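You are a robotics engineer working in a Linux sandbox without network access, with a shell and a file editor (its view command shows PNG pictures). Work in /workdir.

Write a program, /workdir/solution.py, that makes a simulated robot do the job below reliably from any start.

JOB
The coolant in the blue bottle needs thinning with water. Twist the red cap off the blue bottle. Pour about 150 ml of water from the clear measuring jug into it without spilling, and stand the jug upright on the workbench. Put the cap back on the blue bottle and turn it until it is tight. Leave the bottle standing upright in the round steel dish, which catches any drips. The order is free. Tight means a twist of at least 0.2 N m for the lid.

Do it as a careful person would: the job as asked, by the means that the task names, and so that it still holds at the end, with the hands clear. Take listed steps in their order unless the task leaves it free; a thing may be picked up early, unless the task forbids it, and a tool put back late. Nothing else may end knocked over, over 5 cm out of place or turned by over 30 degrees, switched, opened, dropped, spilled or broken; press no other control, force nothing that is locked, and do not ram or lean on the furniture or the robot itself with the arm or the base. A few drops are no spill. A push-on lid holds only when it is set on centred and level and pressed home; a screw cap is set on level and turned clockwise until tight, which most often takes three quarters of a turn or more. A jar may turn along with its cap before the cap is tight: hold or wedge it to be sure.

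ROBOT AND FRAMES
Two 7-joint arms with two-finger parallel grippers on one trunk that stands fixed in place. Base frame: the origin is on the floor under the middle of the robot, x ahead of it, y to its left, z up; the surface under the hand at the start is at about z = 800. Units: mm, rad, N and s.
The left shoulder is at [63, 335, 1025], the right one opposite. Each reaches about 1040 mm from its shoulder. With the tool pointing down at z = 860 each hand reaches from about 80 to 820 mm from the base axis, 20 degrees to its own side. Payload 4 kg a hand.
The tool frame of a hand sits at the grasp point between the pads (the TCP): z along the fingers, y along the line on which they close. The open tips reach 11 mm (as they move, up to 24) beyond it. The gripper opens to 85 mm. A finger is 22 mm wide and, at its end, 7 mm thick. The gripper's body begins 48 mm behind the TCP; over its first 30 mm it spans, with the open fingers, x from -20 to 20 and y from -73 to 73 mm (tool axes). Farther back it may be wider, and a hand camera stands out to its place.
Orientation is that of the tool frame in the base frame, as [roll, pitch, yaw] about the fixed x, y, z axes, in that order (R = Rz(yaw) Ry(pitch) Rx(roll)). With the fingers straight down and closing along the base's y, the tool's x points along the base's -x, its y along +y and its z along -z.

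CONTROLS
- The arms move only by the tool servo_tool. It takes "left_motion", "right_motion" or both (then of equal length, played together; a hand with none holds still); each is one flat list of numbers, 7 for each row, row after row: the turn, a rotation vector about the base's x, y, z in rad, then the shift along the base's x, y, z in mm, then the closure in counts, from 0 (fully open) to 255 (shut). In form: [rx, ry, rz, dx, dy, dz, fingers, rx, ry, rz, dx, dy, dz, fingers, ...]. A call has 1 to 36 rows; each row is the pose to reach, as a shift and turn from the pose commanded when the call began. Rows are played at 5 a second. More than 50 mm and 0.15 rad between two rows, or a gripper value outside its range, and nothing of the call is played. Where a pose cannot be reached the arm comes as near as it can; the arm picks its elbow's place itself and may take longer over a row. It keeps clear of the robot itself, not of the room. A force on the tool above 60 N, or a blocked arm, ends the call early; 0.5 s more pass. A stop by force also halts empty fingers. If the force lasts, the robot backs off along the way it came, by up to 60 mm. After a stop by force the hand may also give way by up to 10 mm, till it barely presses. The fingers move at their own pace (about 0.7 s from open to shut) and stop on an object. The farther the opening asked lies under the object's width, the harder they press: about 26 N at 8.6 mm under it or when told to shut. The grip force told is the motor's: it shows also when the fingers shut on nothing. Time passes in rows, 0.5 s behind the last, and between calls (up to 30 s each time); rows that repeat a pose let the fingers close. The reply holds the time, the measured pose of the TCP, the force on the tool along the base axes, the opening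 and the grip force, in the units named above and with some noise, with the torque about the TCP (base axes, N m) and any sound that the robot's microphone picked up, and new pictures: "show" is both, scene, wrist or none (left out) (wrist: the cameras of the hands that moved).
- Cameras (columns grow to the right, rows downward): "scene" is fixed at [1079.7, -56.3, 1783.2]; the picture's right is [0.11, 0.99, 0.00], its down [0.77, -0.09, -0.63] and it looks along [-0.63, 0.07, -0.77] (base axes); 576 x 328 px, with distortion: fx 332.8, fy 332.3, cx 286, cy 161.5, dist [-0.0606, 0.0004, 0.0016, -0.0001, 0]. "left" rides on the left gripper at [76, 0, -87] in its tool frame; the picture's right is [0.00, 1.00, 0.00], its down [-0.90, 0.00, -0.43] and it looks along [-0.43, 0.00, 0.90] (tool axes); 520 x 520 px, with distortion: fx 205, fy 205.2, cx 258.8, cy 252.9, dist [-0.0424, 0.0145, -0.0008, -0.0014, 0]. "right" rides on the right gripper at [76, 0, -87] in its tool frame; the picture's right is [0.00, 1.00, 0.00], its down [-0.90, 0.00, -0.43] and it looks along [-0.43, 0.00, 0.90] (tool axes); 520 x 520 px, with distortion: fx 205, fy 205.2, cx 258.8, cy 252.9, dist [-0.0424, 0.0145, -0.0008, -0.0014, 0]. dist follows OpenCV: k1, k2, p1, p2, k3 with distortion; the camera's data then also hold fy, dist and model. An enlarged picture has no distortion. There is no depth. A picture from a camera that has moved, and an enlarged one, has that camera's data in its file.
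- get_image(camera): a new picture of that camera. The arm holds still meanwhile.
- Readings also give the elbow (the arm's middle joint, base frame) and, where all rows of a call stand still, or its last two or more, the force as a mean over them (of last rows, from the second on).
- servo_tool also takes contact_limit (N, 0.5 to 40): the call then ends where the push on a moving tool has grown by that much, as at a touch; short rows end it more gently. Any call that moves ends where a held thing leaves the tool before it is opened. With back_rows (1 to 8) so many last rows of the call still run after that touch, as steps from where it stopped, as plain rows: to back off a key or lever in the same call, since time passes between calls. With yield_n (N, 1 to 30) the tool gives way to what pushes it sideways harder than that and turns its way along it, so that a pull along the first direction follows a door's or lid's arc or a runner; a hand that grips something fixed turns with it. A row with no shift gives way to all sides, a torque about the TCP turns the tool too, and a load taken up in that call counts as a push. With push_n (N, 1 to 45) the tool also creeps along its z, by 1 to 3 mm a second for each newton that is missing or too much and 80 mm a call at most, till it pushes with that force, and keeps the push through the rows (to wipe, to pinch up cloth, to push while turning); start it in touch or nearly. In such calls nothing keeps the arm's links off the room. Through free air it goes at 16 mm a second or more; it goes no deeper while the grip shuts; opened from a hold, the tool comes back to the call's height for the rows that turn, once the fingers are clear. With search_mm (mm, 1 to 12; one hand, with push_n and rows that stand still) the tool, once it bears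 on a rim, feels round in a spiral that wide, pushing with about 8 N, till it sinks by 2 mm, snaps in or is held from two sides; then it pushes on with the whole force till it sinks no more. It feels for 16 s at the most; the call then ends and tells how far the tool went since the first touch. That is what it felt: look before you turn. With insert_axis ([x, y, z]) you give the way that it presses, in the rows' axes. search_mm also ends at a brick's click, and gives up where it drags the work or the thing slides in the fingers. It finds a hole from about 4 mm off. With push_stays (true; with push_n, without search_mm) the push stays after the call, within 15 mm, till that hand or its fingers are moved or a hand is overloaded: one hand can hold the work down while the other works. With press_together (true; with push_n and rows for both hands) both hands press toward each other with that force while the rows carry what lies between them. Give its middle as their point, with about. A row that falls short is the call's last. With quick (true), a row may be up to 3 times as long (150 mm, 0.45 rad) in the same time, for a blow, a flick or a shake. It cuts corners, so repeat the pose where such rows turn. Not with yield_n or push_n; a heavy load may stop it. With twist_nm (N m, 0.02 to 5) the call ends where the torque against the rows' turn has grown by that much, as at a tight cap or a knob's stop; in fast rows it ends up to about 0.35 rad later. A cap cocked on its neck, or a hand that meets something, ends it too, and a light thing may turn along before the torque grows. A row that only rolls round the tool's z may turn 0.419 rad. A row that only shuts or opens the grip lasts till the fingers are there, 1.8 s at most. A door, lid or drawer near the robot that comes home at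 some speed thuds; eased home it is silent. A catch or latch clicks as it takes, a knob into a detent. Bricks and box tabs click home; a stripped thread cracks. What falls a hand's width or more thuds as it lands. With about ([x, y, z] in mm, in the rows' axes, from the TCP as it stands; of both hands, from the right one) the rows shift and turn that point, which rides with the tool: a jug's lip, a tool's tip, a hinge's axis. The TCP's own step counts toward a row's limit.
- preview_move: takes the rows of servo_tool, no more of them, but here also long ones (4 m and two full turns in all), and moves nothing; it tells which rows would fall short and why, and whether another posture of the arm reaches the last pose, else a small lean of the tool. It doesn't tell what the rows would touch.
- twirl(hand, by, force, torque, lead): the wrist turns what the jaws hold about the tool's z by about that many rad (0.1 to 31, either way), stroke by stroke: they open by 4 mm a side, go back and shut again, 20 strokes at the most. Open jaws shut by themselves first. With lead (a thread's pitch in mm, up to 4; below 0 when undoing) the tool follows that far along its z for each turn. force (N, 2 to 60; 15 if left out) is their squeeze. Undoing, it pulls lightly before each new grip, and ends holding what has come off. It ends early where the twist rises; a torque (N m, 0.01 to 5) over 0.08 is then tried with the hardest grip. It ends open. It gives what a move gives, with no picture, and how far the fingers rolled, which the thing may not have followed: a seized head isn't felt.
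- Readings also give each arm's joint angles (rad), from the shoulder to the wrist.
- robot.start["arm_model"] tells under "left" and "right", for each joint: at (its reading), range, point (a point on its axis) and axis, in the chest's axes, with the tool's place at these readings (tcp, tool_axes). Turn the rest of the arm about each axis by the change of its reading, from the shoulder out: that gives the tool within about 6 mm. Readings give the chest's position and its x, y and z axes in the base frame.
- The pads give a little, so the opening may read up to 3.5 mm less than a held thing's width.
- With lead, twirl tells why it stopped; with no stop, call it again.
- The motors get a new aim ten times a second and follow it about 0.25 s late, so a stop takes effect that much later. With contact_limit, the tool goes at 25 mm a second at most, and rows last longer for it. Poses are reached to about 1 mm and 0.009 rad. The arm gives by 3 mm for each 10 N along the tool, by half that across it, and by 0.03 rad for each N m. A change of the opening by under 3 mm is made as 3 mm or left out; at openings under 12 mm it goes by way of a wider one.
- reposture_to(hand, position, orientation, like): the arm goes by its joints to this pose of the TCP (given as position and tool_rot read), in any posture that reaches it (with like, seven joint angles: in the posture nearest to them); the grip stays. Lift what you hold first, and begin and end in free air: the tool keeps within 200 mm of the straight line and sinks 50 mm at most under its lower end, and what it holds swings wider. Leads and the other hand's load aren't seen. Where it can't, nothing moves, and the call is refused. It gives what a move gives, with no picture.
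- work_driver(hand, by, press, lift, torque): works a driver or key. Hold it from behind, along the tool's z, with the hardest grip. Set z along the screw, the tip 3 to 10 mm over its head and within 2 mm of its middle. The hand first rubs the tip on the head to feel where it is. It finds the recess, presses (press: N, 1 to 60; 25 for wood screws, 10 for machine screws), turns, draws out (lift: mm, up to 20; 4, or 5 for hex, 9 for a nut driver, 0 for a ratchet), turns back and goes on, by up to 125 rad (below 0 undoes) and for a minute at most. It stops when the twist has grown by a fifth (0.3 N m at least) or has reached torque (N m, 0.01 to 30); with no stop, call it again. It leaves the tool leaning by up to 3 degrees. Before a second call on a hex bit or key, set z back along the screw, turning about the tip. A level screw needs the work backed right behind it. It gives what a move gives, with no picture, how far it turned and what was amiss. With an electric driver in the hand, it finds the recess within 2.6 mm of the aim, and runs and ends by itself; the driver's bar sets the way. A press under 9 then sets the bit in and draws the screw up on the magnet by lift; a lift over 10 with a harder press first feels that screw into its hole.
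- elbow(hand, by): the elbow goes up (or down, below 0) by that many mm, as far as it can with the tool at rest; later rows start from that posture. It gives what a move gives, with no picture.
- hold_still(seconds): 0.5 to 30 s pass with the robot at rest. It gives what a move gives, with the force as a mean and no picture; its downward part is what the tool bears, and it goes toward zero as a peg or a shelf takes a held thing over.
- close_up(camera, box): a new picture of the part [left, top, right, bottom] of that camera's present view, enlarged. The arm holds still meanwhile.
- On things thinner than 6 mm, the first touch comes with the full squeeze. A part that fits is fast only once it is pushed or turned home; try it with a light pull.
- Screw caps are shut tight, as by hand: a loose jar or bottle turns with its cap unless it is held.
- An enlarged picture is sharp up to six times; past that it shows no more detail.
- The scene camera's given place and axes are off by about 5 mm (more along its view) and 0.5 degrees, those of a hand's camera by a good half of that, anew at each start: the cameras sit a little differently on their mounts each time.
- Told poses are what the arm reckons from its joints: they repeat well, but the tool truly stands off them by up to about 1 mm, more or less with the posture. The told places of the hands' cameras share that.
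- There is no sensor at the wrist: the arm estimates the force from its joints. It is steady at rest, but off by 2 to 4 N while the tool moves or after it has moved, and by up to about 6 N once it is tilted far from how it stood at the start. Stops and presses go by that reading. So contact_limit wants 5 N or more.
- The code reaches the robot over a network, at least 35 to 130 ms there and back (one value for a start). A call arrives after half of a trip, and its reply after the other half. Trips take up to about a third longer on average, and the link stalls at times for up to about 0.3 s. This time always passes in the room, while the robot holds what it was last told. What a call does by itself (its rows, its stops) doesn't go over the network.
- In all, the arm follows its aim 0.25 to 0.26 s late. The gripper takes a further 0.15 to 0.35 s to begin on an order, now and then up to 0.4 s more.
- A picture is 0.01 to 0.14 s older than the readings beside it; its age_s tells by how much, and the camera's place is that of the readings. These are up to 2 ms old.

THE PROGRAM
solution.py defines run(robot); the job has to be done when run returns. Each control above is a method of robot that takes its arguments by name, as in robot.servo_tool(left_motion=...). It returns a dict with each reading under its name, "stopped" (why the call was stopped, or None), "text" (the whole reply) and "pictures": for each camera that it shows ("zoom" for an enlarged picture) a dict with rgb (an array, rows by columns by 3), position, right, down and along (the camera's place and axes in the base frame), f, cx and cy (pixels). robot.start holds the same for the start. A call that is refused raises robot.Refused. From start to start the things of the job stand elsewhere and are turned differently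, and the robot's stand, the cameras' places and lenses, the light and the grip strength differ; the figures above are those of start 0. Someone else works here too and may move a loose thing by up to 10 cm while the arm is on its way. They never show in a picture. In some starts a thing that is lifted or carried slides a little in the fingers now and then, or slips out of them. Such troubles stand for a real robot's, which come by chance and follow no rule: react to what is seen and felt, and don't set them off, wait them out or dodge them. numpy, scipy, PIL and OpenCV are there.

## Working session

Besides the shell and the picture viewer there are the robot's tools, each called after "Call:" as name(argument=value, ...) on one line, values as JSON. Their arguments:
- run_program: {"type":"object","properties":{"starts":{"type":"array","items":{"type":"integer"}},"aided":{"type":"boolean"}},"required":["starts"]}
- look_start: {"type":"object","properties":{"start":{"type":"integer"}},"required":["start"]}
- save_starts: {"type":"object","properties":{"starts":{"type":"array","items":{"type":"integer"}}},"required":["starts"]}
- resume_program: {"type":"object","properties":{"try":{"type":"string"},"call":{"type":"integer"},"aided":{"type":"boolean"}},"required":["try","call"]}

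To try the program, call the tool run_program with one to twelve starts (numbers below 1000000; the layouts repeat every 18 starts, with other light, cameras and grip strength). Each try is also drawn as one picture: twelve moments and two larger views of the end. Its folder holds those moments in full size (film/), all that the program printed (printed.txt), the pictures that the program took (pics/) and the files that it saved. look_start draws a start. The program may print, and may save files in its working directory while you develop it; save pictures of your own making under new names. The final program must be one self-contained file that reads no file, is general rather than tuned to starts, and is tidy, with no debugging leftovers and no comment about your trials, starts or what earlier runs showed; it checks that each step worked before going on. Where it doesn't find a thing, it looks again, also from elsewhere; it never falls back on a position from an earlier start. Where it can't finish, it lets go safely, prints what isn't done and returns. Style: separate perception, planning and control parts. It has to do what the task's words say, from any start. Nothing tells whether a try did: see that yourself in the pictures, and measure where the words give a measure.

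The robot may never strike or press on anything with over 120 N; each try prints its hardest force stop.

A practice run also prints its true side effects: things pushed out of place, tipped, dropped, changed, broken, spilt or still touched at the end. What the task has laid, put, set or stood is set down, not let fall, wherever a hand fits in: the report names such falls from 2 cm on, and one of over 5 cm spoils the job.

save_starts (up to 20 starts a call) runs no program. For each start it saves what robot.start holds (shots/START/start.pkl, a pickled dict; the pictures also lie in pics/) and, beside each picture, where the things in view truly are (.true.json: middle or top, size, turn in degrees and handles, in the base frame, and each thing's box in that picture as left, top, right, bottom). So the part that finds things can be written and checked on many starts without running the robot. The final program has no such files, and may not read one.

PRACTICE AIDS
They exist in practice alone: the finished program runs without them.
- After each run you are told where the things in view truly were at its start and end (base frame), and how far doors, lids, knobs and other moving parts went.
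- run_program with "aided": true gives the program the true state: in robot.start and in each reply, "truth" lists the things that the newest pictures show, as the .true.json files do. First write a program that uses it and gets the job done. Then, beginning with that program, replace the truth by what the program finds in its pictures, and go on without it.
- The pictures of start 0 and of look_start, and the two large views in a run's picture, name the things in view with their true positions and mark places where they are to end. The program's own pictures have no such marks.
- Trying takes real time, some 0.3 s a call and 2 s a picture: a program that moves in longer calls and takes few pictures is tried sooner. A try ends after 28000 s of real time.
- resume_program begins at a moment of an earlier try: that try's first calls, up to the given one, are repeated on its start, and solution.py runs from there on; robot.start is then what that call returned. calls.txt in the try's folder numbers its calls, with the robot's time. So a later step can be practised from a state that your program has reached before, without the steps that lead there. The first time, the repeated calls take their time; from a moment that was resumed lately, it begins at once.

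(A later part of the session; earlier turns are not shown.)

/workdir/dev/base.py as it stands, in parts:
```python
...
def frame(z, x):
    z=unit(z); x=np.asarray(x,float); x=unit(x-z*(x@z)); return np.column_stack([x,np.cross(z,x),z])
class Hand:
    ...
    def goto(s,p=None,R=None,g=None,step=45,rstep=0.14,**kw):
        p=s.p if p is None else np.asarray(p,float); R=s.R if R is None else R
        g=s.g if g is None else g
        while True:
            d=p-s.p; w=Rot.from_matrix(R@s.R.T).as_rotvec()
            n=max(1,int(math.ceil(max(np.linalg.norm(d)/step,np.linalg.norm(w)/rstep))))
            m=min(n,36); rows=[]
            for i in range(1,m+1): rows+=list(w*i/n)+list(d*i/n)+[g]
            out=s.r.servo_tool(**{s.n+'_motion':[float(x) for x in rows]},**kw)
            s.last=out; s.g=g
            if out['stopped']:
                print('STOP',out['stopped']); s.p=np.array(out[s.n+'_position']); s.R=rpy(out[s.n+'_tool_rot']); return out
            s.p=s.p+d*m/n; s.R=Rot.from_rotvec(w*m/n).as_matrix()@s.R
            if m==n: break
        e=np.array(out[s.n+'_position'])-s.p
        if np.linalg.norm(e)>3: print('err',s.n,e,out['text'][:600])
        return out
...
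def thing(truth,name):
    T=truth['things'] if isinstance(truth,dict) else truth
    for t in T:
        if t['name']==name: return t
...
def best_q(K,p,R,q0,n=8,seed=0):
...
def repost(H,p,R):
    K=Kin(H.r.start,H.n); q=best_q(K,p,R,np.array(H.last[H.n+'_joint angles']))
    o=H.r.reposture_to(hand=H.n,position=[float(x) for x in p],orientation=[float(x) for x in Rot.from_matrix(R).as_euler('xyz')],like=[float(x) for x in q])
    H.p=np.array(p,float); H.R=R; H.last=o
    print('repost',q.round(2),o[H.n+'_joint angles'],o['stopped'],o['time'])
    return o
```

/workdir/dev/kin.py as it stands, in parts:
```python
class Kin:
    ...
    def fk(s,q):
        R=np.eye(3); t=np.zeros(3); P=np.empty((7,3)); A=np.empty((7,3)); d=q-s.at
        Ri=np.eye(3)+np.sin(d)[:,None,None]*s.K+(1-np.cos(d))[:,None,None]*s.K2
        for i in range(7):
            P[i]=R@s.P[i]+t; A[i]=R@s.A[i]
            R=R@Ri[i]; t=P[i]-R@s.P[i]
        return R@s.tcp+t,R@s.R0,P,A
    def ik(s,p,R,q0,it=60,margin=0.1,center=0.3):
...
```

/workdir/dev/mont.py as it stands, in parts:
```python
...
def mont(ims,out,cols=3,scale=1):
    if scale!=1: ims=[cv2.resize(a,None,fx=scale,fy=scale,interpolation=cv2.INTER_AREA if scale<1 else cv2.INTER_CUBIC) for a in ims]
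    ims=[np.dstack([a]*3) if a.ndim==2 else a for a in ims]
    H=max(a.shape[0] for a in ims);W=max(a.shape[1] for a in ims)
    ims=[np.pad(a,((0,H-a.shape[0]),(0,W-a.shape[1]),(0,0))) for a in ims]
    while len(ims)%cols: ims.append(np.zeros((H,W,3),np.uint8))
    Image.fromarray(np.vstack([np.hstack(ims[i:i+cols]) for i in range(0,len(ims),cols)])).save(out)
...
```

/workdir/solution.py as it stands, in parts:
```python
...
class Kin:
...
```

Call:
run_program(starts=[18,19,20,21,22,23,24,25,26,27,28,29], aided=true)

```text
start 18: the program ran to its end; ended at 11 s after 9 calls; force stops 0; side effects: none; picture: runs/005_start18/film.png
truly, at the start (base frame, mm): coolant bottle middle [523.0, -48.0, 911.0], turned -20.0 degrees; measuring jug middle [412.0, -254.0, 872.0], turned -142.0 degrees; workbench top [733.0, 326.0, 800.0], turned -90.0 degrees; steel parts dish middle [675.0, -120.0, 821.0], turned -90.0 degrees; lid middle [523.0, -48.0, 1015.0], turned -20.0 degrees
truly, at the end (base frame, mm): coolant bottle middle [523.0, -48.0, 911.0], turned -20.0 degrees; measuring jug middle [412.0, -254.0, 872.0], turned -142.0 degrees; workbench top [733.0, 326.0, 800.0], turned -90.0 degrees; steel parts dish middle [675.0, -120.0, 821.0], turned -90.0 degrees; lid middle [523.0, -48.0, 1015.0], turned -20.0 degrees; pliers middle [623.0, -312.0, 808.0], turned -82.0 degrees
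GRIP 21.6 21.8

start 19: the program ran to its end; ended at 9 s after 9 calls; force stops 0; side effects: none; picture: runs/005_start19/film.png
truly, at the start (base frame, mm): coolant bottle middle [576.0, 27.0, 911.0], turned 130.0 degrees; measuring jug middle [542.0, -211.0, 872.0], turned 159.0 degrees; workbench top [833.0, 226.0, 800.0], turned -90.0 degrees; steel parts dish middle [775.0, -220.0, 821.0], turned -90.0 degrees; lid middle [576.0, 27.0, 1015.0], turned 130.0 degrees
truly, at the end (base frame, mm): coolant bottle middle [576.0, 27.0, 911.0], turned 130.0 degrees; measuring jug middle [542.0, -211.0, 872.0], turned 159.0 degrees; workbench top [833.0, 226.0, 800.0], turned -90.0 degrees; steel parts dish middle [775.0, -220.0, 821.0], turned -90.0 degrees; lid middle [576.0, 27.0, 1015.0], turned 130.0 degrees; new pump inlet nut middle [811.0, -7.0, 937.0], turned to -0.0 degrees (shut 0.0, open 360.0); pliers middle [722.0, -412.0, 808.0], turned -82.0 degrees; extension bar middle [702.0, 0.0, 807.0], turned 2.0 degrees; new pump soap barb middle [903.0, -85.0, 880.0], slid to 0.0 (shut 0.0, open 0.0)
truly, parts that move: new pump inlet nut turns from 0 (shut) to 360 (open) degrees: -0 at the start, -0 to -0 on the way, -0 at the end; new pump soap barb slides from 0 (shut) to 0 (open) mm: 0 at the start, 0 to 0 on the way, 0 at the end
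GRIP 28.5 28.6

start 20: the program ran to its end; ended at 10 s after 9 calls; force stops 0; side effects: none; picture: runs/005_start20/film.png
truly, at the start (base frame, mm): coolant bottle middle [417.0, -64.0, 911.0], turned -115.0 degrees; measuring jug middle [482.0, -258.0, 872.0], turned 97.0 degrees; workbench top [783.0, 276.0, 800.0], turned -90.0 degrees; steel parts dish middle [739.0, -172.0, 821.0], turned -85.0 degrees; lid middle [417.0, -64.0, 1015.0], turned -115.0 degrees
truly, at the end (base frame, mm): coolant bottle middle [417.0, -64.0, 911.0], turned -115.0 degrees; measuring jug middle [482.0, -258.0, 872.0], turned 97.0 degrees; workbench top [783.0, 276.0, 800.0], turned -90.0 degrees; steel parts dish middle [739.0, -172.0, 821.0], turned -85.0 degrees; lid middle [417.0, -64.0, 1015.0], turned -115.0 degrees; pliers middle [672.0, -362.0, 808.0], turned -82.0 degrees; new pump inlet nut middle [761.0, 43.0, 937.0], turned to -0.0 degrees (shut 0.0, open 360.0)
truly, parts that move: new pump inlet nut turns from 0 (shut) to 360 (open) degrees: -0 at the start, -0 to -0 on the way, -0 at the end
GRIP 35.0 35.2

start 21: the program ran to its end; ended at 10 s after 9 calls; force stops 0; side effects: none; picture: runs/005_start21/film.png
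truly, at the start (base frame, mm): coolant bottle middle [547.0, 105.0, 911.0], turned -59.0 degrees; measuring jug middle [575.0, -285.0, 872.0], turned 124.0 degrees; workbench top [833.0, 326.0, 800.0], turned -90.0 degrees; steel parts dish middle [775.0, -120.0, 821.0], turned -90.0 degrees; lid middle [547.0, 105.0, 1015.0], turned -59.0 degrees
truly, at the end (base frame, mm): coolant bottle middle [547.0, 105.0, 911.0], turned -59.0 degrees; measuring jug middle [575.0, -285.0, 872.0], turned 124.0 degrees; workbench top [833.0, 326.0, 800.0], turned -90.0 degrees; steel parts dish middle [775.0, -120.0, 821.0], turned -90.0 degrees; pliers middle [723.0, -312.0, 808.0], turned -82.0 degrees; lid middle [547.0, 105.0, 1015.0], turned -59.0 degrees
GRIP 21.6 21.6

start 22: the program ran to its end; ended at 11 s after 9 calls; force stops 0; side effects: none; picture: runs/005_start22/film.png
truly, at the start (base frame, mm): coolant bottle middle [543.0, -156.0, 911.0], turned 24.0 degrees; measuring jug middle [567.0, -311.0, 872.0], turned -180.0 degrees; workbench top [833.0, 276.0, 800.0], turned -90.0 degrees; steel parts dish middle [807.0, -175.0, 821.0], turned -170.0 degrees; lid middle [543.0, -156.0, 1015.0], turned 24.0 degrees
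truly, at the end (base frame, mm): coolant bottle middle [543.0, -156.0, 911.0], turned 24.0 degrees; measuring jug middle [567.0, -311.0, 872.0], turned -180.0 degrees; workbench top [833.0, 276.0, 800.0], turned -90.0 degrees; steel parts dish middle [807.0, -175.0, 821.0], turned -170.0 degrees; lid middle [543.0, -156.0, 1015.0], turned 24.0 degrees; pliers middle [722.0, -362.0, 808.0], turned -82.0 degrees; new pump inlet nut middle [811.0, 43.0, 937.0], turned to -0.0 degrees (shut 0.0, open 360.0)
truly, parts that move: new pump inlet nut turns from 0 (shut) to 360 (open) degrees: -0 at the start, -0 to -0 on the way, -0 at the end
GRIP 22.8 22.0

start 23: the program ran to its end; ended at 12 s after 9 calls; force stops 0; side effects: none; picture: runs/005_start23/film.png
truly, at the start (base frame, mm): coolant bottle middle [495.0, -260.0, 911.0], turned -25.0 degrees; measuring jug middle [460.0, -428.0, 872.0], turned -46.0 degrees; workbench top [783.0, 226.0, 800.0], turned -90.0 degrees; steel parts dish middle [725.0, -220.0, 821.0], turned -90.0 degrees; lid middle [495.0, -260.0, 1015.0], turned -25.0 degrees
truly, at the end (base frame, mm): coolant bottle middle [495.0, -260.0, 911.0], turned -25.0 degrees; measuring jug middle [460.0, -428.0, 872.0], turned -46.0 degrees; workbench top [783.0, 226.0, 800.0], turned -90.0 degrees; steel parts dish middle [725.0, -220.0, 821.0], turned -90.0 degrees; lid middle [495.0, -260.0, 1015.0], turned -25.0 degrees; pliers middle [672.0, -412.0, 808.0], turned -82.0 degrees
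GRIP 29.7 29.0

start 24: the program ran to its end; ended at 10 s after 9 calls; force stops 0; side effects: none; picture: runs/005_start24/film.png
truly, at the start (base frame, mm): coolant bottle middle [494.0, -90.0, 911.0], turned 3.0 degrees; measuring jug middle [482.0, -302.0, 872.0], turned 60.0 degrees; workbench top [833.0, 326.0, 800.0], turned -90.0 degrees; steel parts dish middle [775.0, -120.0, 821.0], turned -90.0 degrees; lid middle [494.0, -90.0, 1015.0], turned 3.0 degrees
truly, at the end (base frame, mm): coolant bottle middle [494.0, -90.0, 911.0], turned 3.0 degrees; measuring jug middle [482.0, -302.0, 872.0], turned 60.0 degrees; workbench top [833.0, 326.0, 800.0], turned -90.0 degrees; steel parts dish middle [775.0, -120.0, 821.0], turned -90.0 degrees; lid middle [494.0, -90.0, 1015.0], turned 3.0 degrees; pliers middle [723.0, -312.0, 808.0], turned -82.0 degrees
GRIP 20.5 20.2

start 25: the program ran to its end; ended at 11 s after 9 calls; force stops 0; side effects: none; picture: runs/005_start25/film.png
truly, at the start (base frame, mm): coolant bottle middle [387.0, -112.0, 911.0], turned -40.0 degrees; measuring jug middle [416.0, -331.0, 872.0], turned -173.0 degrees; workbench top [733.0, 326.0, 800.0], turned -90.0 degrees; steel parts dish middle [675.0, -120.0, 821.0], turned -90.0 degrees; lid middle [387.0, -112.0, 1015.0], turned -40.0 degrees
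truly, at the end (base frame, mm): coolant bottle middle [387.0, -112.0, 911.0], turned -40.0 degrees; measuring jug middle [416.0, -331.0, 872.0], turned -173.0 degrees; workbench top [733.0, 326.0, 800.0], turned -90.0 degrees; steel parts dish middle [675.0, -120.0, 821.0], turned -90.0 degrees; lid middle [387.0, -112.0, 1015.0], turned -40.0 degrees; pliers middle [623.0, -312.0, 808.0], turned -82.0 degrees
GRIP 23.8 18.4

start 26: the program ran to its end; ended at 14 s after 9 calls; force stops 0; side effects: none; picture: runs/005_start26/film.png
truly, at the start (base frame, mm): coolant bottle middle [480.0, -99.0, 911.0], turned -136.0 degrees; measuring jug middle [503.0, -381.0, 872.0], turned 2.0 degrees; workbench top [832.0, 277.0, 800.0], turned -90.0 degrees; steel parts dish middle [709.0, -171.0, 821.0], turned 0.0 degrees; lid middle [480.0, -99.0, 1015.0], turned -137.0 degrees
truly, at the end (base frame, mm): coolant bottle middle [480.0, -99.0, 911.0], turned -136.0 degrees; measuring jug middle [503.0, -381.0, 872.0], turned 2.0 degrees; workbench top [832.0, 277.0, 800.0], turned -90.0 degrees; steel parts dish middle [709.0, -171.0, 821.0], turned 0.0 degrees; lid middle [480.0, -99.0, 1015.0], turned -137.0 degrees; pliers middle [723.0, -362.0, 808.0], turned -82.0 degrees
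GRIP 23.7 20.8

start 27: the program ran to its end; ended at 11 s after 9 calls; force stops 0; side effects: none; picture: runs/005_start27/film.png
truly, at the start (base frame, mm): coolant bottle middle [429.0, -159.0, 911.0], turned -118.0 degrees; measuring jug middle [390.0, -370.0, 872.0], turned -25.0 degrees; workbench top [733.0, 226.0, 800.0], turned -90.0 degrees; steel parts dish middle [675.0, -220.0, 821.0], turned -90.0 degrees; lid middle [429.0, -159.0, 1015.0], turned -118.0 degrees
truly, at the end (base frame, mm): coolant bottle middle [429.0, -159.0, 911.0], turned -118.0 degrees; measuring jug middle [390.0, -370.0, 872.0], turned -25.0 degrees; workbench top [733.0, 226.0, 800.0], turned -90.0 degrees; steel parts dish middle [675.0, -220.0, 821.0], turned -90.0 degrees; lid middle [429.0, -159.0, 1015.0], turned -118.0 degrees; pliers middle [622.0, -412.0, 808.0], turned -82.0 degrees
GRIP 22.2 21.4

start 28: the program ran to its end; ended at 12 s after 9 calls; force stops 0; side effects: none; picture: runs/005_start28/film.png
truly, at the start (base frame, mm): coolant bottle middle [383.0, -97.0, 911.0], turned -73.0 degrees; measuring jug middle [447.0, -437.0, 872.0], turned -16.0 degrees; workbench top [733.0, 226.0, 800.0], turned -90.0 degrees; steel parts dish middle [675.0, -220.0, 821.0], turned -90.0 degrees; lid middle [383.0, -97.0, 1015.0], turned -73.0 degrees
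truly, at the end (base frame, mm): coolant bottle middle [383.0, -97.0, 911.0], turned -73.0 degrees; measuring jug middle [447.0, -437.0, 872.0], turned -16.0 degrees; workbench top [733.0, 226.0, 800.0], turned -90.0 degrees; steel parts dish middle [675.0, -220.0, 821.0], turned -90.0 degrees; pliers middle [622.0, -412.0, 808.0], turned -82.0 degrees; lid middle [383.0, -97.0, 1015.0], turned -73.0 degrees
GRIP 19.1 20.1

start 29: the program ran to its end; ended at 11 s after 9 calls; force stops 0; side effects: none; picture: runs/005_start29/film.png
truly, at the start (base frame, mm): coolant bottle middle [412.0, 47.0, 911.0], turned 35.0 degrees; measuring jug middle [440.0, -214.0, 872.0], turned -84.0 degrees; workbench top [733.0, 226.0, 800.0], turned -90.0 degrees; steel parts dish middle [675.0, -220.0, 821.0], turned -90.0 degrees; lid middle [412.0, 47.0, 1015.0], turned 35.0 degrees
truly, at the end (base frame, mm): coolant bottle middle [412.0, 47.0, 911.0], turned 35.0 degrees; measuring jug middle [440.0, -214.0, 872.0], turned -84.0 degrees; workbench top [733.0, 226.0, 800.0], turned -90.0 degrees; steel parts dish middle [675.0, -220.0, 821.0], turned -90.0 degrees; lid middle [412.0, 47.0, 1015.0], turned 35.0 degrees; new pump inlet nut middle [711.0, -7.0, 937.0], turned to -0.0 degrees (shut 0.0, open 360.0); pliers middle [622.0, -412.0, 808.0], turned -82.0 degrees; extension bar middle [602.0, 0.0, 807.0], turned 2.0 degrees; new pump soap barb middle [803.0, -85.0, 880.0], slid to 0.0 (shut 0.0, open 0.0); new pump middle [800.0, 0.0, 876.0], turned 110.0 degrees
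truly, parts that move: new pump inlet nut turns from 0 (shut) to 360 (open) degrees: -0 at the start, -0 to -0 on the way, -0 at the end; new pump soap barb slides from 0 (shut) to 0 (open) mm: 0 at the start, 0 to 0 on the way, 0 at the end
GRIP 27.0 27.3
```

```bash
cd /workdir; python3 -c "
import sys,pickle; sys.path.insert(0,'dev'); from mont import mont
mont([pickle.load(open(f'runs/005_start{i}/data.pkl','rb'))['pics'][1]['rgb'] for i in range(18,30)],'v/a.png',4,0.75)"
```

```text
(no output)
```

View /workdir/v/a.png

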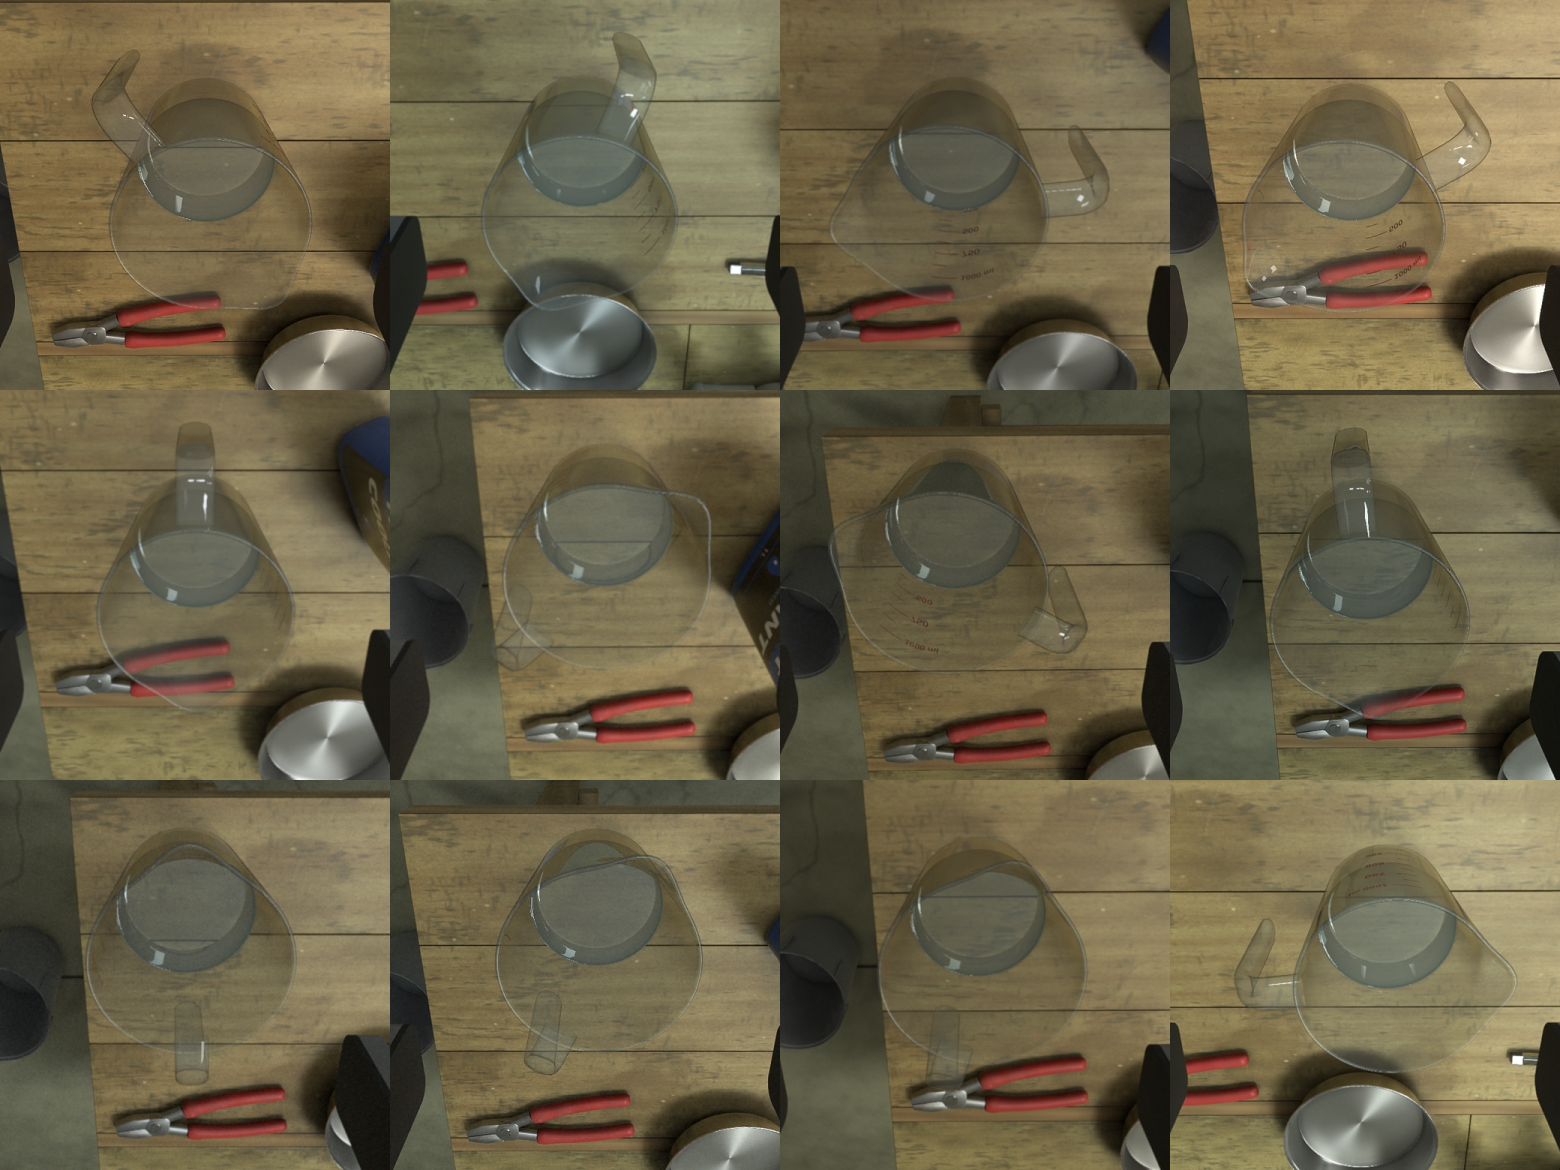

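```bash
cd /workdir; cat dev/base.py dev/kin.py > solution.py; cat >> solution.py <<'EOF'
def Rz(a): return Rot.from_rotvec([0,0,a]).as_matrix()
def run(robot):
    s=robot.start
    R=Hand(robot,'right'); L=Hand(robot,'left')
    L.goto([330,300,1233])
    st={}
    def upd(o):
        J=thing(o['truth'],'measuring jug')
        if J:
            st['J']=J; st['R']=Rz(np.radians(J['yaw'])+np.pi); st['o']=np.r_[J['centre'][:2],800]+st['R']@[14,0,0]
    upd(s)
    def rep(tag,o):
        J=thing(o['truth'],'measuring jug'); upd(o)
        print('  ',tag,o['stopped'],'open',o['right_opening'],'gf',o['right_gripper_force'],'F',o['right_contact_force'],'z',o['right_position'][2],J and (J['centre'],J['yaw'],'tilt',J['tilt'],J['foot_top_z']))
    def test(name,pj,zj,xj,g0=110,back=60):
        print('=====',name)
        Rm=st['R']@frame(zj,xj); p=st['o']+st['R']@np.array(pj,float); z=Rm[:,2]
        repost(R,p-z*back+[0,0,100],Rm)
        R.goto(p-z*back,g=g0)
        o=R.goto(p,step=15,contact_limit=10)
        R.goto(g=255); o=R.goto(show='both'); rep('shut',o)
        o=R.goto(p+[0,0,30],step=6,show='scene'); rep('lift',o)
        robot.hold_still(seconds=15)
        o=R.goto(show='scene'); rep('15s',o)
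        o=R.goto(p,step=6)
        R.goto(g=g0); R.goto(); R.goto(p-z*back); o=R.goto(p-z*back+[0,0,100],show='scene'); upd(o)
    def turn(yaw):
        Rm=st['R']@frame([0,0,-1],[1,0,0]); p=st['o']+st['R']@[-76,0,128]
        repost(R,p+[0,0,120],Rm); R.goto(g=110); R.goto(p,step=20); R.goto(g=255); R.goto()
        d=np.radians(yaw-st['J']['yaw']); n=int(abs(d)/0.12)+1
        for k in range(1,n+1):
            Q=Rz(d*k/n); o=R.goto(st['o']+Q@(p-st['o']),Q@Rm)
        R.goto(g=110); R.goto(); o=R.goto(R.p+[0,0,120],show='scene'); rep('turned',o)
    turn(-90)
    t=np.radians
    for tilt,r,z in [(0,73,130),(45,84,128),(65,86,129),(90,86,130)]:
        test(f'arm {tilt} {r} {z}',[-r,0,z],[np.sin(t(tilt)),0,-np.cos(t(tilt))],[np.cos(t(tilt)),0,np.sin(t(tilt))])
    test('wall+handle',[-78,0,122],[0,0,-1],[0,1,0],g0=60)
    turn(-180)
    test('arm vertical closing',[-75,-3,131],[0,1,0],[-1,0,0],g0=170)
    test('bar radial closing',[-95,-3,100],[0,1,0],[0,0,1],g0=185)
EOF
```

```text
(no output)
```

Call:
run_program(starts=[24], aided=true)

```text
start 24: the program crashed; ended at 93 s after 44 calls; force stops 0; side effects: none; picture: runs/006_start24/film.png
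truly, at the start (base frame, mm): coolant bottle middle [494.0, -90.0, 911.0], turned 3.0 degrees; measuring jug middle [482.0, -302.0, 872.0], turned 60.0 degrees; workbench top [833.0, 326.0, 800.0], turned -90.0 degrees; steel parts dish middle [775.0, -120.0, 821.0], turned -90.0 degrees; lid middle [494.0, -90.0, 1015.0], turned 3.0 degrees
truly, at the end (base frame, mm): coolant bottle middle [494.0, -90.0, 911.0], turned 3.0 degrees; measuring jug middle [487.0, -312.0, 872.0], turned 4.0 degrees; workbench top [833.0, 326.0, 800.0], turned -90.0 degrees; steel parts dish middle [775.0, -120.0, 821.0], turned -90.0 degrees; lid middle [494.0, -90.0, 1015.0], turned 3.0 degrees; pliers middle [723.0, -312.0, 808.0], turned -82.0 degrees
24, 0.05]
right_opening: 21.2
right_gripper_force: 24.9
right_joint angles: [2.47, -0.923, 1.768, 1.557, 0.901, 1.435, 2.445]
right_elbow: [328.0, -526.0, 1
err right [0.64372103 0.08436805 3.        ] time: 90.0
left_position: [330.8, 299.2, 1233.1]
left_tool_rot: [3.142, 0.0, 3.141]
left_contact_force: [-1.5, -0.3, -0.6]
left_mean force: [-1.27, -0.13, -0.68]
left_torque: [-0.15, -0.25, 0.13]
left_opening: 85.2
left_gripper_force: 0.0
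left_joint angles: [0.321, -0.07, 0.19, 1.323, 0.014, 1.887, 3.014]
left_elbow: [35.1, 343.9, 1445.0]
right_position: [544.5, -307.8, 933.0]
right_tool_rot: [-3.142, -0.012, -3.074]
right_contact_force: [2.0, -0.4, -1.1]
right_mean force: [1.63, -0.34, -1.79]
right_torque: [-0.05, 0.29, 0.04]
right_opening: 48.4
right_gripper_force: 0.1
right_joint angles: [2
err right [0.64372103 0.08436805 3.        ] time: 90.7
left_position: [330.8, 299.2, 1233.1]
left_tool_rot: [3.142, 0.0, 3.141]
left_contact_force: [-1.4, -0.2, -0.8]
left_mean force: [-1.41, -0.24, -0.66]
left_torque: [-0.16, -0.24, 0.12]
left_opening: 85.2
left_gripper_force: 0.1
left_joint angles: [0.321, -0.07, 0.19, 1.323, 0.014, 1.887, 3.014]
left_elbow: [35.1, 343.9, 1445.0]
right_position: [544.5, -307.8, 933.0]
right_tool_rot: [-3.142, -0.012, -3.074]
right_contact_force: [2.0, -0.4, -1.0]
right_mean force: [2.01, -0.38, -1.1]
right_torque: [-0.05, 0.28, 0.05]
right_opening: 48.4
right_gripper_force: 0.1
right_joint angles: [2.
===== arm 45 84 128
Traceback (most recent call last):
  File "solution.py", line 143, in run
    test(f'arm {tilt} {r} {z}',[-r,0,z],[np.sin(t(tilt)),0,-np.cos(t(tilt))],[np.cos(t(tilt)),0,np.sin(t(tilt))])
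    ~~~~^^^^^^^^^^^^^^^^^^^^^^^^^^^^^^^^^^^^^^^^^^^^^^^^^^^^^^^^^^^^^^^^^^^^^^^^^^^^^^^^^^^^^^^^^^^^^^^^^^^^^^^^^
  File "solution.py", line 124, in test
    repost(R,p-z*back+[0,0,100],Rm)
    ~~~~~~^^^^^^^^^^^^^^^^^^^^^^^^^
  File "solution.py", line 73, in repost
    o=H.r.reposture_to(hand=H.n,position=[float(x) for x in p],orientation=[float(x) for x in Rot.from_matrix(R).as_euler('xyz')],like=[float(x) for x in q])
                                                                                                                                                          ^
TypeError: 'NoneType' object is not iterable
```

```bash
cd /workdir; grep -v "^left\|^right_\|^chest" runs/006_start24/printed.txt | cut -c1-220 | head -30
```

```text
repost [ 2.64 -0.53  2.08  1.42  0.46  1.46 -2.64] [2.635, -0.534, 2.075, 1.419, 0.461, 1.457, -2.641] None 17.8
err right [-0.2784764   3.73298067  0.5       ] time: 30.8
err right [ 0.67357042 12.24028336  0.6       ] time: 31.6
err right [ 2.1896372  21.59460308  0.6       ] time: 32.4
err right [ 4.84403709 30.37070228  0.5       ] time: 33.1
err right [ 8.69639679 38.54727864  0.5       ] time: 33.9
err right [13.29222764 46.70868078  0.4       ] time: 34.7
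err right [19.06369631 53.74654405  0.4       ] time: 35.5
err right [25.03058422 60.5613233   0.3       ] time: 36.3
err right [31.90142223 66.66370084  0.5       ] time: 37.1
err right [38.97478435 71.57584975  0.7       ] time: 37.9
err right [46.54072235 75.63253475  0.7       ] time: 38.8
err right [55.0823209  78.58203485  0.7       ] time: 39.6
err right [63.57735124 80.88687489  0.6       ] time: 40.4
err right [71.3        82.42435565  0.6       ] time: 41.2
err right [71.4        82.32435565  0.6       ] time: 42.4
err right [71.4        82.22435565  0.6       ] time: 43.1
err right [71.4        82.52435565  0.7       ] time: 44.3
   turned None open 48.0 gf 0.0 F [-0.6, -0.5, 1.0] z 1048.7 ([485.0, -312.0, 872.0], 4.0, 'tilt', 0, [800.0, 945.0])
===== arm 0 73 130
repost [ 2.51 -0.73  1.72  1.22  0.73  1.74  2.63] [2.501, -0.759, 1.662, 1.216, 0.773, 1.765, 2.588] None 61.4
   shut None open 21.6 gf 24.4 F [1.8, -2.0, 1.0] z 930.1 ([485.0, -312.0, 872.0], 4.0, 'tilt', 0, [800.0, 945.0])
   lift None open 21.2 gf 24.7 F [2.4, -0.6, -5.8] z 960.3 ([489.0, -312.0, 898.0], 4.0, 'tilt', 4, [820.0, 977.0])
   15s None open 21.6 gf 24.7 F [2.5, -0.7, -5.9] z 960.3 ([495.0, -312.0, 893.0], 4.0, 'tilt', 9, [809.0, 978.0])
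err right [0.54372103 0.18436805 3.        ] time: 88.0
err right [0.64372103 0.08436805 3.        ] time: 90.0
err right [0.64372103 0.08436805 3.        ] time: 90.7
===== arm 45 84 128
Traceback (most recent call last):
```

```bash
cd /workdir; python3 - <<'EOF'
s=open('solution.py').read()
s=s.replace("""        Rm=st['R']@frame([0,0,-1],[1,0,0]); p=st['o']+st['R']@[-76,0,128]
""","""        p=st['o']+st['R']@[-76,0,128]; d=(np.radians(yaw-st['J']['yaw'])+np.pi)%(2*np.pi)-np.pi
        K=Kin(s,'right'); c=[]
        for sg in (1,-1):
            Rm=st['R']@frame([0,0,-1],[sg,0,0]); q=best_q(K,p+[0,0,120],Rm,np.array(R.last['right_joint angles']))
            c.append((max(abs(q[6]),abs(q[6]+d)),sg))
        Rm=st['R']@frame([0,0,-1],[min(c)[1],0,0])
""").replace("d=np.radians(yaw-st['J']['yaw']); n=","n=").replace("[(0,73,130),(45,84,128),(65,86,129),(90,86,130)]","[(45,84,128),(65,86,129),(90,86,130)]")
s=s.replace("print('err',s.n,e,out['text'][:600])","print('err',s.n,e.round(1),[l for l in out['text'].split(chr(10)) if 'reach' in l])")
open('solution.py','w').write(s)
b=open('dev/base.py').read().replace("print('err',s.n,e,out['text'][:600])","print('err',s.n,e.round(1),[l for l in out['text'].split(chr(10)) if 'reach' in l])")
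open('dev/base.py','w').write(b)
EOF
cp solution.py dev/griptest.py
```

```text
(no output)
```

Call:
run_program(starts=[24], aided=true)

```text
start 24: the program ran to its end; ended at 282 s after 131 calls; force stops 0; side effects: none; picture: runs/007_start24/film.png
truly, at the start (base frame, mm): coolant bottle middle [494.0, -90.0, 911.0], turned 3.0 degrees; measuring jug middle [482.0, -302.0, 872.0], turned 60.0 degrees; workbench top [833.0, 326.0, 800.0], turned -90.0 degrees; steel parts dish middle [775.0, -120.0, 821.0], turned -90.0 degrees; lid middle [494.0, -90.0, 1015.0], turned 3.0 degrees
truly, at the end (base frame, mm): coolant bottle middle [494.0, -90.0, 911.0], turned 3.0 degrees; measuring jug middle [455.0, -322.0, 872.0], turned -180.0 degrees; workbench top [833.0, 326.0, 800.0], turned -90.0 degrees; steel parts dish middle [775.0, -120.0, 821.0], turned -90.0 degrees; lid middle [494.0, -90.0, 1015.0], turned 3.0 degrees; pliers middle [723.0, -312.0, 808.0], turned -82.0 degrees
(t(tilt)),0,np.sin(t(tilt))])
repost [-1.29  1.46 -1.33  1.18 -0.18  1.71  1.75] [-1.283, 1.45, -1.319, 1.178, -0.183, 1.712, 1.756] None 110.6
   shut None open 22.0 gf 24.5 F [1.2, -1.4, -0.6] z 929.7 ([475.0, -334.0, 872.0], -90.0, 'tilt', 0, [800.0, 945.0])
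   lift None open 22.0 gf 24.3 F [2.4, -0.3, -5.2] z 959.7 ([475.0, -356.0, 889.0], -90.0, 'tilt', 19, [792.0, 986.0])
   15s None open 22.0 gf 25.2 F [2.3, -0.2, -4.5] z 959.9 ([475.0, -356.0, 889.0], -90.0, 'tilt', 19, [792.0, 986.0])
===== wall+handle
repost [-0.96  0.69 -1.55  1.41  0.7   1.68  2.65] [-0.96, 0.686, -1.541, 1.412, 0.691, 1.672, 2.656] None 144.7
   shut None open 49.2 gf 24.6 F [-0.4, 0.8, 1.0] z 922.5 ([475.0, -338.0, 873.0], -90.0, 'tilt', 1, [799.0, 946.0])
   lift None open 48.8 gf 23.9 F [0.6, -1.4, -5.5] z 951.7 ([476.0, -339.0, 901.0], -90.0, 'tilt', 0, [829.0, 974.0])
   15s None open 48.8 gf 24.2 F [0.8, -1.4, -4.7] z 951.4 ([475.0, -339.0, 901.0], -90.0, 'tilt', 0, [828.0, 974.0])
repost [-0.82  0.43 -0.98  1.5   0.36  1.4   1.39] [-0.833, 0.442, -1.002, 1.501, 0.374, 1.403, 1.381] None 180.2
   turned None open 48.0 gf 0.0 F [0.2, -0.1, -1.6] z 1047.8 ([461.0, -323.0, 872.0], -180.0, 'tilt', 0, [800.0, 945.0])
===== arm vertical closing
repost [-1.22  1.02 -0.68  1.65 -0.61  1.67 -2.36] [-1.229, 1.019, -0.686, 1.658, -0.613, 1.667, -2.358] None 207.3
   shut None open 12.8 gf 24.9 F [1.0, -3.3, 2.0] z 932.5 ([461.0, -323.0, 872.0], -180.0, 'tilt', 0, [800.0, 945.0])
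   lift None open 11.6 gf 24.4 F [1.9, -0.9, -7.3] z 960.7 ([454.0, -322.0, 894.0], -180.0, 'tilt', 6, [812.0, 976.0])
   15s None open 11.6 gf 24.9 F [1.6, -1.2, -6.8] z 961.1 ([454.0, -323.0, 894.0], 180.0, 'tilt', 6, [812.0, 976.0])
err right [-0.5  1.   3.8] []
err right [-0.2  1.1  4.5] []
err right [-0.2  1.1  4.5] []
===== bar radial closing
solution.py:152: UserWarning: Gimbal lock detected. Setting third angle to zero since it is not possible to uniquely determine all angles.
  test('bar radial closing',[-95,-3,100],[0,1,0],[0,0,1],g0=185)
repost [-1.48  1.36 -1.18  1.71 -0.24  1.43  1.99] [-1.48, 1.367, -1.185, 1.707, -0.229, 1.431, 1.974] None 251.8
   shut None open 10.0 gf 25.1 F [0.2, -2.0, 0.8] z 900.2 ([457.0, -322.0, 873.0], -180.0, 'tilt', 0, [800.0, 945.0])
   lift None open 9.6 gf 25.1 F [0.7, -2.5, -7.4] z 930.3 ([456.0, -322.0, 899.0], -180.0, 'tilt', 3, [822.0, 975.0])
   15s None open 9.6 gf 24.8 F [0.8, -2.6, -7.4] z 930.1 ([456.0, -322.0, 898.0], -180.0, 'tilt', 3, [821.0, 975.0])
```

```bash
cd /workdir; cat runs/007_start24/printed.txt | grep -v "^repost\|Gimbal\|runpy" | cut -c1-200 | head -50
```

```text
   turned None open 48.0 gf 0.1 F [2.1, 1.8, -3.3] z 1048.4 ([475.0, -329.0, 872.0], -90.0, 'tilt', 0, [800.0, 945.0])
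===== arm 45 84 128
   shut None open 21.6 gf 24.8 F [-0.6, 0.1, 0.2] z 928.0 ([475.0, -329.0, 872.0], -90.0, 'tilt', 0, [800.0, 945.0])
   lift None open 21.6 gf 24.8 F [0.8, 1.6, -6.6] z 958.0 ([476.0, -349.0, 887.0], -90.0, 'tilt', 16, [793.0, 981.0])
   15s None open 21.6 gf 25.1 F [0.8, 1.7, -6.0] z 957.9 ([475.0, -349.0, 887.0], -90.0, 'tilt', 16, [793.0, 981.0])
===== arm 65 86 129
   shut None open 21.6 gf 24.8 F [-0.1, -2.1, -2.5] z 928.9 ([475.0, -331.0, 872.0], -90.0, 'tilt', 0, [800.0, 945.0])
   lift None open 22.0 gf 24.2 F [1.8, -1.1, -6.5] z 959.0 ([475.0, -353.0, 889.0], -90.0, 'tilt', 19, [792.0, 986.0])
   15s None open 22.0 gf 24.9 F [2.0, -1.1, -5.9] z 959.0 ([475.0, -353.0, 889.0], -90.0, 'tilt', 19, [792.0, 986.0])
===== arm 90 86 130
  test(f'arm {tilt} {r} {z}',[-r,0,z],[np.sin(t(tilt)),0,-np.cos(t(tilt))],[np.cos(t(tilt)),0,np.sin(t(tilt))])
   shut None open 22.0 gf 24.5 F [1.2, -1.4, -0.6] z 929.7 ([475.0, -334.0, 872.0], -90.0, 'tilt', 0, [800.0, 945.0])
   lift None open 22.0 gf 24.3 F [2.4, -0.3, -5.2] z 959.7 ([475.0, -356.0, 889.0], -90.0, 'tilt', 19, [792.0, 986.0])
   15s None open 22.0 gf 25.2 F [2.3, -0.2, -4.5] z 959.9 ([475.0, -356.0, 889.0], -90.0, 'tilt', 19, [792.0, 986.0])
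===== wall+handle
   shut None open 49.2 gf 24.6 F [-0.4, 0.8, 1.0] z 922.5 ([475.0, -338.0, 873.0], -90.0, 'tilt', 1, [799.0, 946.0])
   lift None open 48.8 gf 23.9 F [0.6, -1.4, -5.5] z 951.7 ([476.0, -339.0, 901.0], -90.0, 'tilt', 0, [829.0, 974.0])
   15s None open 48.8 gf 24.2 F [0.8, -1.4, -4.7] z 951.4 ([475.0, -339.0, 901.0], -90.0, 'tilt', 0, [828.0, 974.0])
   turned None open 48.0 gf 0.0 F [0.2, -0.1, -1.6] z 1047.8 ([461.0, -323.0, 872.0], -180.0, 'tilt', 0, [800.0, 945.0])
===== arm vertical closing
   shut None open 12.8 gf 24.9 F [1.0, -3.3, 2.0] z 932.5 ([461.0, -323.0, 872.0], -180.0, 'tilt', 0, [800.0, 945.0])
   lift None open 11.6 gf 24.4 F [1.9, -0.9, -7.3] z 960.7 ([454.0, -322.0, 894.0], -180.0, 'tilt', 6, [812.0, 976.0])
   15s None open 11.6 gf 24.9 F [1.6, -1.2, -6.8] z 961.1 ([454.0, -323.0, 894.0], 180.0, 'tilt', 6, [812.0, 976.0])
err right [-0.5  1.   3.8] []
err right [-0.2  1.1  4.5] []
err right [-0.2  1.1  4.5] []
===== bar radial closing
  test('bar radial closing',[-95,-3,100],[0,1,0],[0,0,1],g0=185)
   shut None open 10.0 gf 25.1 F [0.2, -2.0, 0.8] z 900.2 ([457.0, -322.0, 873.0], -180.0, 'tilt', 0, [800.0, 945.0])
   lift None open 9.6 gf 25.1 F [0.7, -2.5, -7.4] z 930.3 ([456.0, -322.0, 899.0], -180.0, 'tilt', 3, [822.0, 975.0])
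   15s None open 9.6 gf 24.8 F [0.8, -2.6, -7.4] z 930.1 ([456.0, -322.0, 898.0], -180.0, 'tilt', 3, [821.0, 975.0])
```

```bash
cd /workdir; cat > dev/t4.py <<'EOF'
exec(open('dev/base.py').read()); exec(open('dev/kin.py').read())
s=pickle.load(open('shots/0/start.pkl','rb'))
KR=Kin(s,'right'); KL=Kin(s,'left')
np.set_printoptions(precision=2,suppress=True,linewidth=170)
def Rz(a): return Rot.from_rotvec([0,0,np.radians(a)]).as_matrix()
def Ry(a): return Rot.from_rotvec([0,np.radians(a),0]).as_matrix()
def marg(K,q): return np.min(np.minimum(q-K.rng[:,0],K.rng[:,1]-q))
for B in [(450,0),(550,0),(450,80)]:
  for pd in [-180,-150,-120,-90]:
    out=[]
    for sg in (1,-1):
        q=KR.at.copy(); q[6]=0; line=''
        for th in [0,30,50,65,80,90]:
            RJ=Rz(pd)@Ry(th); p=np.r_[B,1040]+RJ@np.array([-150,0,-23]); R=RJ@frame([0,0,-1],[0,sg,0])
            q,e=KR.ik(p,R,q); line+=' %.2f'%marg(KR,q) if e<2 else '  -- '
        out.append(line+' elbow '+str(KR.fk(q)[2][3].round()))
    a=pd+90; z=Rz(a)@[1,0,0]; q=KL.at.copy(); q[6]=0
    q,e=KL.ik(np.r_[B,925]-z*30,frame(z,[0,0,1]),q); q2,e2=KL.ik(np.r_[B,925]-z*130,frame(z,[0,0,1]),q)
    print(B,pd,out,'| left',a,round(marg(KL,q),2),round(e),round(marg(KL,q2),2),round(e2),KL.fk(q)[2][3].round())
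for D in [(675,-120),(803,-230),(675,-230),(850,-280)]:
    for a in [-20,-40,-60]:
        z=Rz(a)@[1,0,0]; q=KL.at.copy(); q[6]=0
        q,e=KL.ik(np.r_[D,940]-z*30,frame(z,[0,0,1]),q); print(D,a,round(marg(KL,q),2),round(e),KL.fk(q)[2][3].round(),q)
EOF
python3 dev/t4.py
```

```text
(450, 0) -180 [' 0.37 0.93 0.83 0.72 0.53 0.42 elbow [-151.   -5. 1189.]', ' 0.38 0.98 0.97 0.74 0.55 0.44 elbow [  66. -189. 1421.]'] | left -90 0.1 16 0.55 0 [ 411.  476. 1205.]
(450, 0) -150 [' 0.23 1.11 0.85 0.55 0.27 0.11 elbow [  39. -249. 1437.]', ' 0.23 1.10 0.87 0.56 0.30 0.14 elbow [  94. -296. 1443.]'] | left -60 0.1 104 0.1 221 [396. 582. 994.]
(450, 0) -120 [' 0.27 1.08 0.89 0.63 0.37 0.22 elbow [ 145. -358. 1436.]', ' 0.27 1.09 0.91 0.64 0.38 0.23 elbow [ 209. -467. 1394.]'] | left -30 0.1 158 0.1 306 [  60.  -85. 1096.]
(450, 0) -90 [' 0.44 0.94 1.04 0.86 0.70 0.62 elbow [ 266. -475. 1361.]', ' 0.41 0.89 0.90 0.87 0.71 0.62 elbow [ 398. -575. 1076.]'] | left 0 0.1 66 0.13 0 [ 212.   -9. 1223.]
(550, 0) -180 ['  --  0.83 1.07 0.91 0.67 0.55 elbow [ -42.    2. 1263.]', '  --  0.83 1.20 0.91 0.68 0.55 elbow [ -48.   46. 1182.]'] | left -90 0.34 0 0.63 0 [ 426.  456. 1189.]
(550, 0) -150 ['  --  0.84 1.11 0.78 0.50 0.34 elbow [ 156. -282. 1432.]', '  --  0.83 1.12 0.78 0.48 0.32 elbow [ 110. -219. 1428.]'] | left -60 0.1 17 0.1 161 [ 401.  171. 1214.]
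(550, 0) -120 ['  --  0.83 1.17 0.88 0.63 0.50 elbow [ 218. -364. 1413.]', '  --  0.82 0.89 0.90 0.65 0.51 elbow [ 288. -501. 1334.]'] | left -30 0.1 38 0.1 216 [ 422.  194. 1191.]
(550, 0) -90 ['  --  0.70 0.93 0.99 0.99 0.95 elbow [ 322. -449. 1332.]', '  --  0.65 0.68 0.79 0.81 0.65 elbow [ 427. -535. 1041.]'] | left 0 0.1 9 0.1 67 [ 305.   50. 1221.]
(450, 80) -180 ['  --  0.86 0.89 0.94 0.76 0.66 elbow [-134.   37. 1097.]', '  --  0.87 1.18 0.96 0.77 0.67 elbow [  -6. -108. 1377.]'] | left -90 0.21 0 0.68 0 [ 366.  569. 1189.]
(450, 80) -150 ['  --  0.97 1.03 0.72 0.45 0.30 elbow [  24. -186. 1419.]', '  --  0.96 1.04 0.72 0.45 0.29 elbow [ -96.  -41. 1288.]'] | left -60 0.1 204 0.1 249 [ 449.  284. 1177.]
(450, 80) -120 ['  --  0.97 1.04 0.75 0.47 0.31 elbow [ 150. -289. 1434.]', '  --  0.96 1.06 0.76 0.49 0.33 elbow [ 227. -380. 1408.]'] | left -30 0.1 290 0.1 363 [ 72. -69. 891.]
(450, 80) -90 ['  --  0.85 1.15 0.96 0.77 0.67 elbow [ 279. -390. 1379.]', '  --  0.84 0.81 0.95 0.78 0.67 elbow [ 428. -512. 1118.]'] | left 0 0.1 205 0.12 0 [ 117.  -36. 1224.]
(675, -120) -20 0.67 0 [  91.  -85. 1089.] [ 1.52  1.4   1.13  1.86 -0.5  -0.78 -0.87]
(675, -120) -40 0.63 0 [ 413.  224. 1228.] [ 0.31  1.07 -0.39  1.9   0.19 -1.31  0.29]
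(675, -120) -60 0.3 0 [ 384.  156. 1229.] [ 0.51  1.06  0.27  1.75 -2.49  1.44  2.75]
(803, -230) -20 0.65 0 [ 185.  -72. 1029.] [ 1.29  1.55  1.27  1.18 -0.74 -0.34 -0.66]
(803, -230) -40 1.0 0 [ 398.  133. 1179.] [ 0.54  1.2  -0.14  1.25  0.14 -0.87  0.05]
(803, -230) -60 0.39 0 [471. 333. 932.] [ 0.02  1.81 -1.72  1.03  0.63  0.02  1.22]
(675, -230) -20 0.54 0 [ 45. -88. 982.] [ 1.63  1.66  1.46  1.54 -0.48 -0.29 -1.16]
(675, -230) -40 0.85 0 [ 278.   28. 1220.] [ 0.96  1.08  0.31  1.68 -0.12 -1.14 -0.23]
(675, -230) -60 0.74 0 [ 477.  346. 1077.] [-0.02  1.46 -1.09  1.54  0.66 -0.62  0.67]
(850, -280) -20 0.43 0 [242. -39. 937.] [ 1.14  1.77  1.82  0.76 -0.74  0.07 -1.15]
(850, -280) -40 0.86 0 [ 398.  101. 1128.] [ 0.61  1.32 -0.07  0.89  0.12 -0.64 -0.03]
(850, -280) -60 0.39 0 [460. 238. 931.] [ 0.26  1.81 -1.96  0.59  0.48  0.24  1.54]
```

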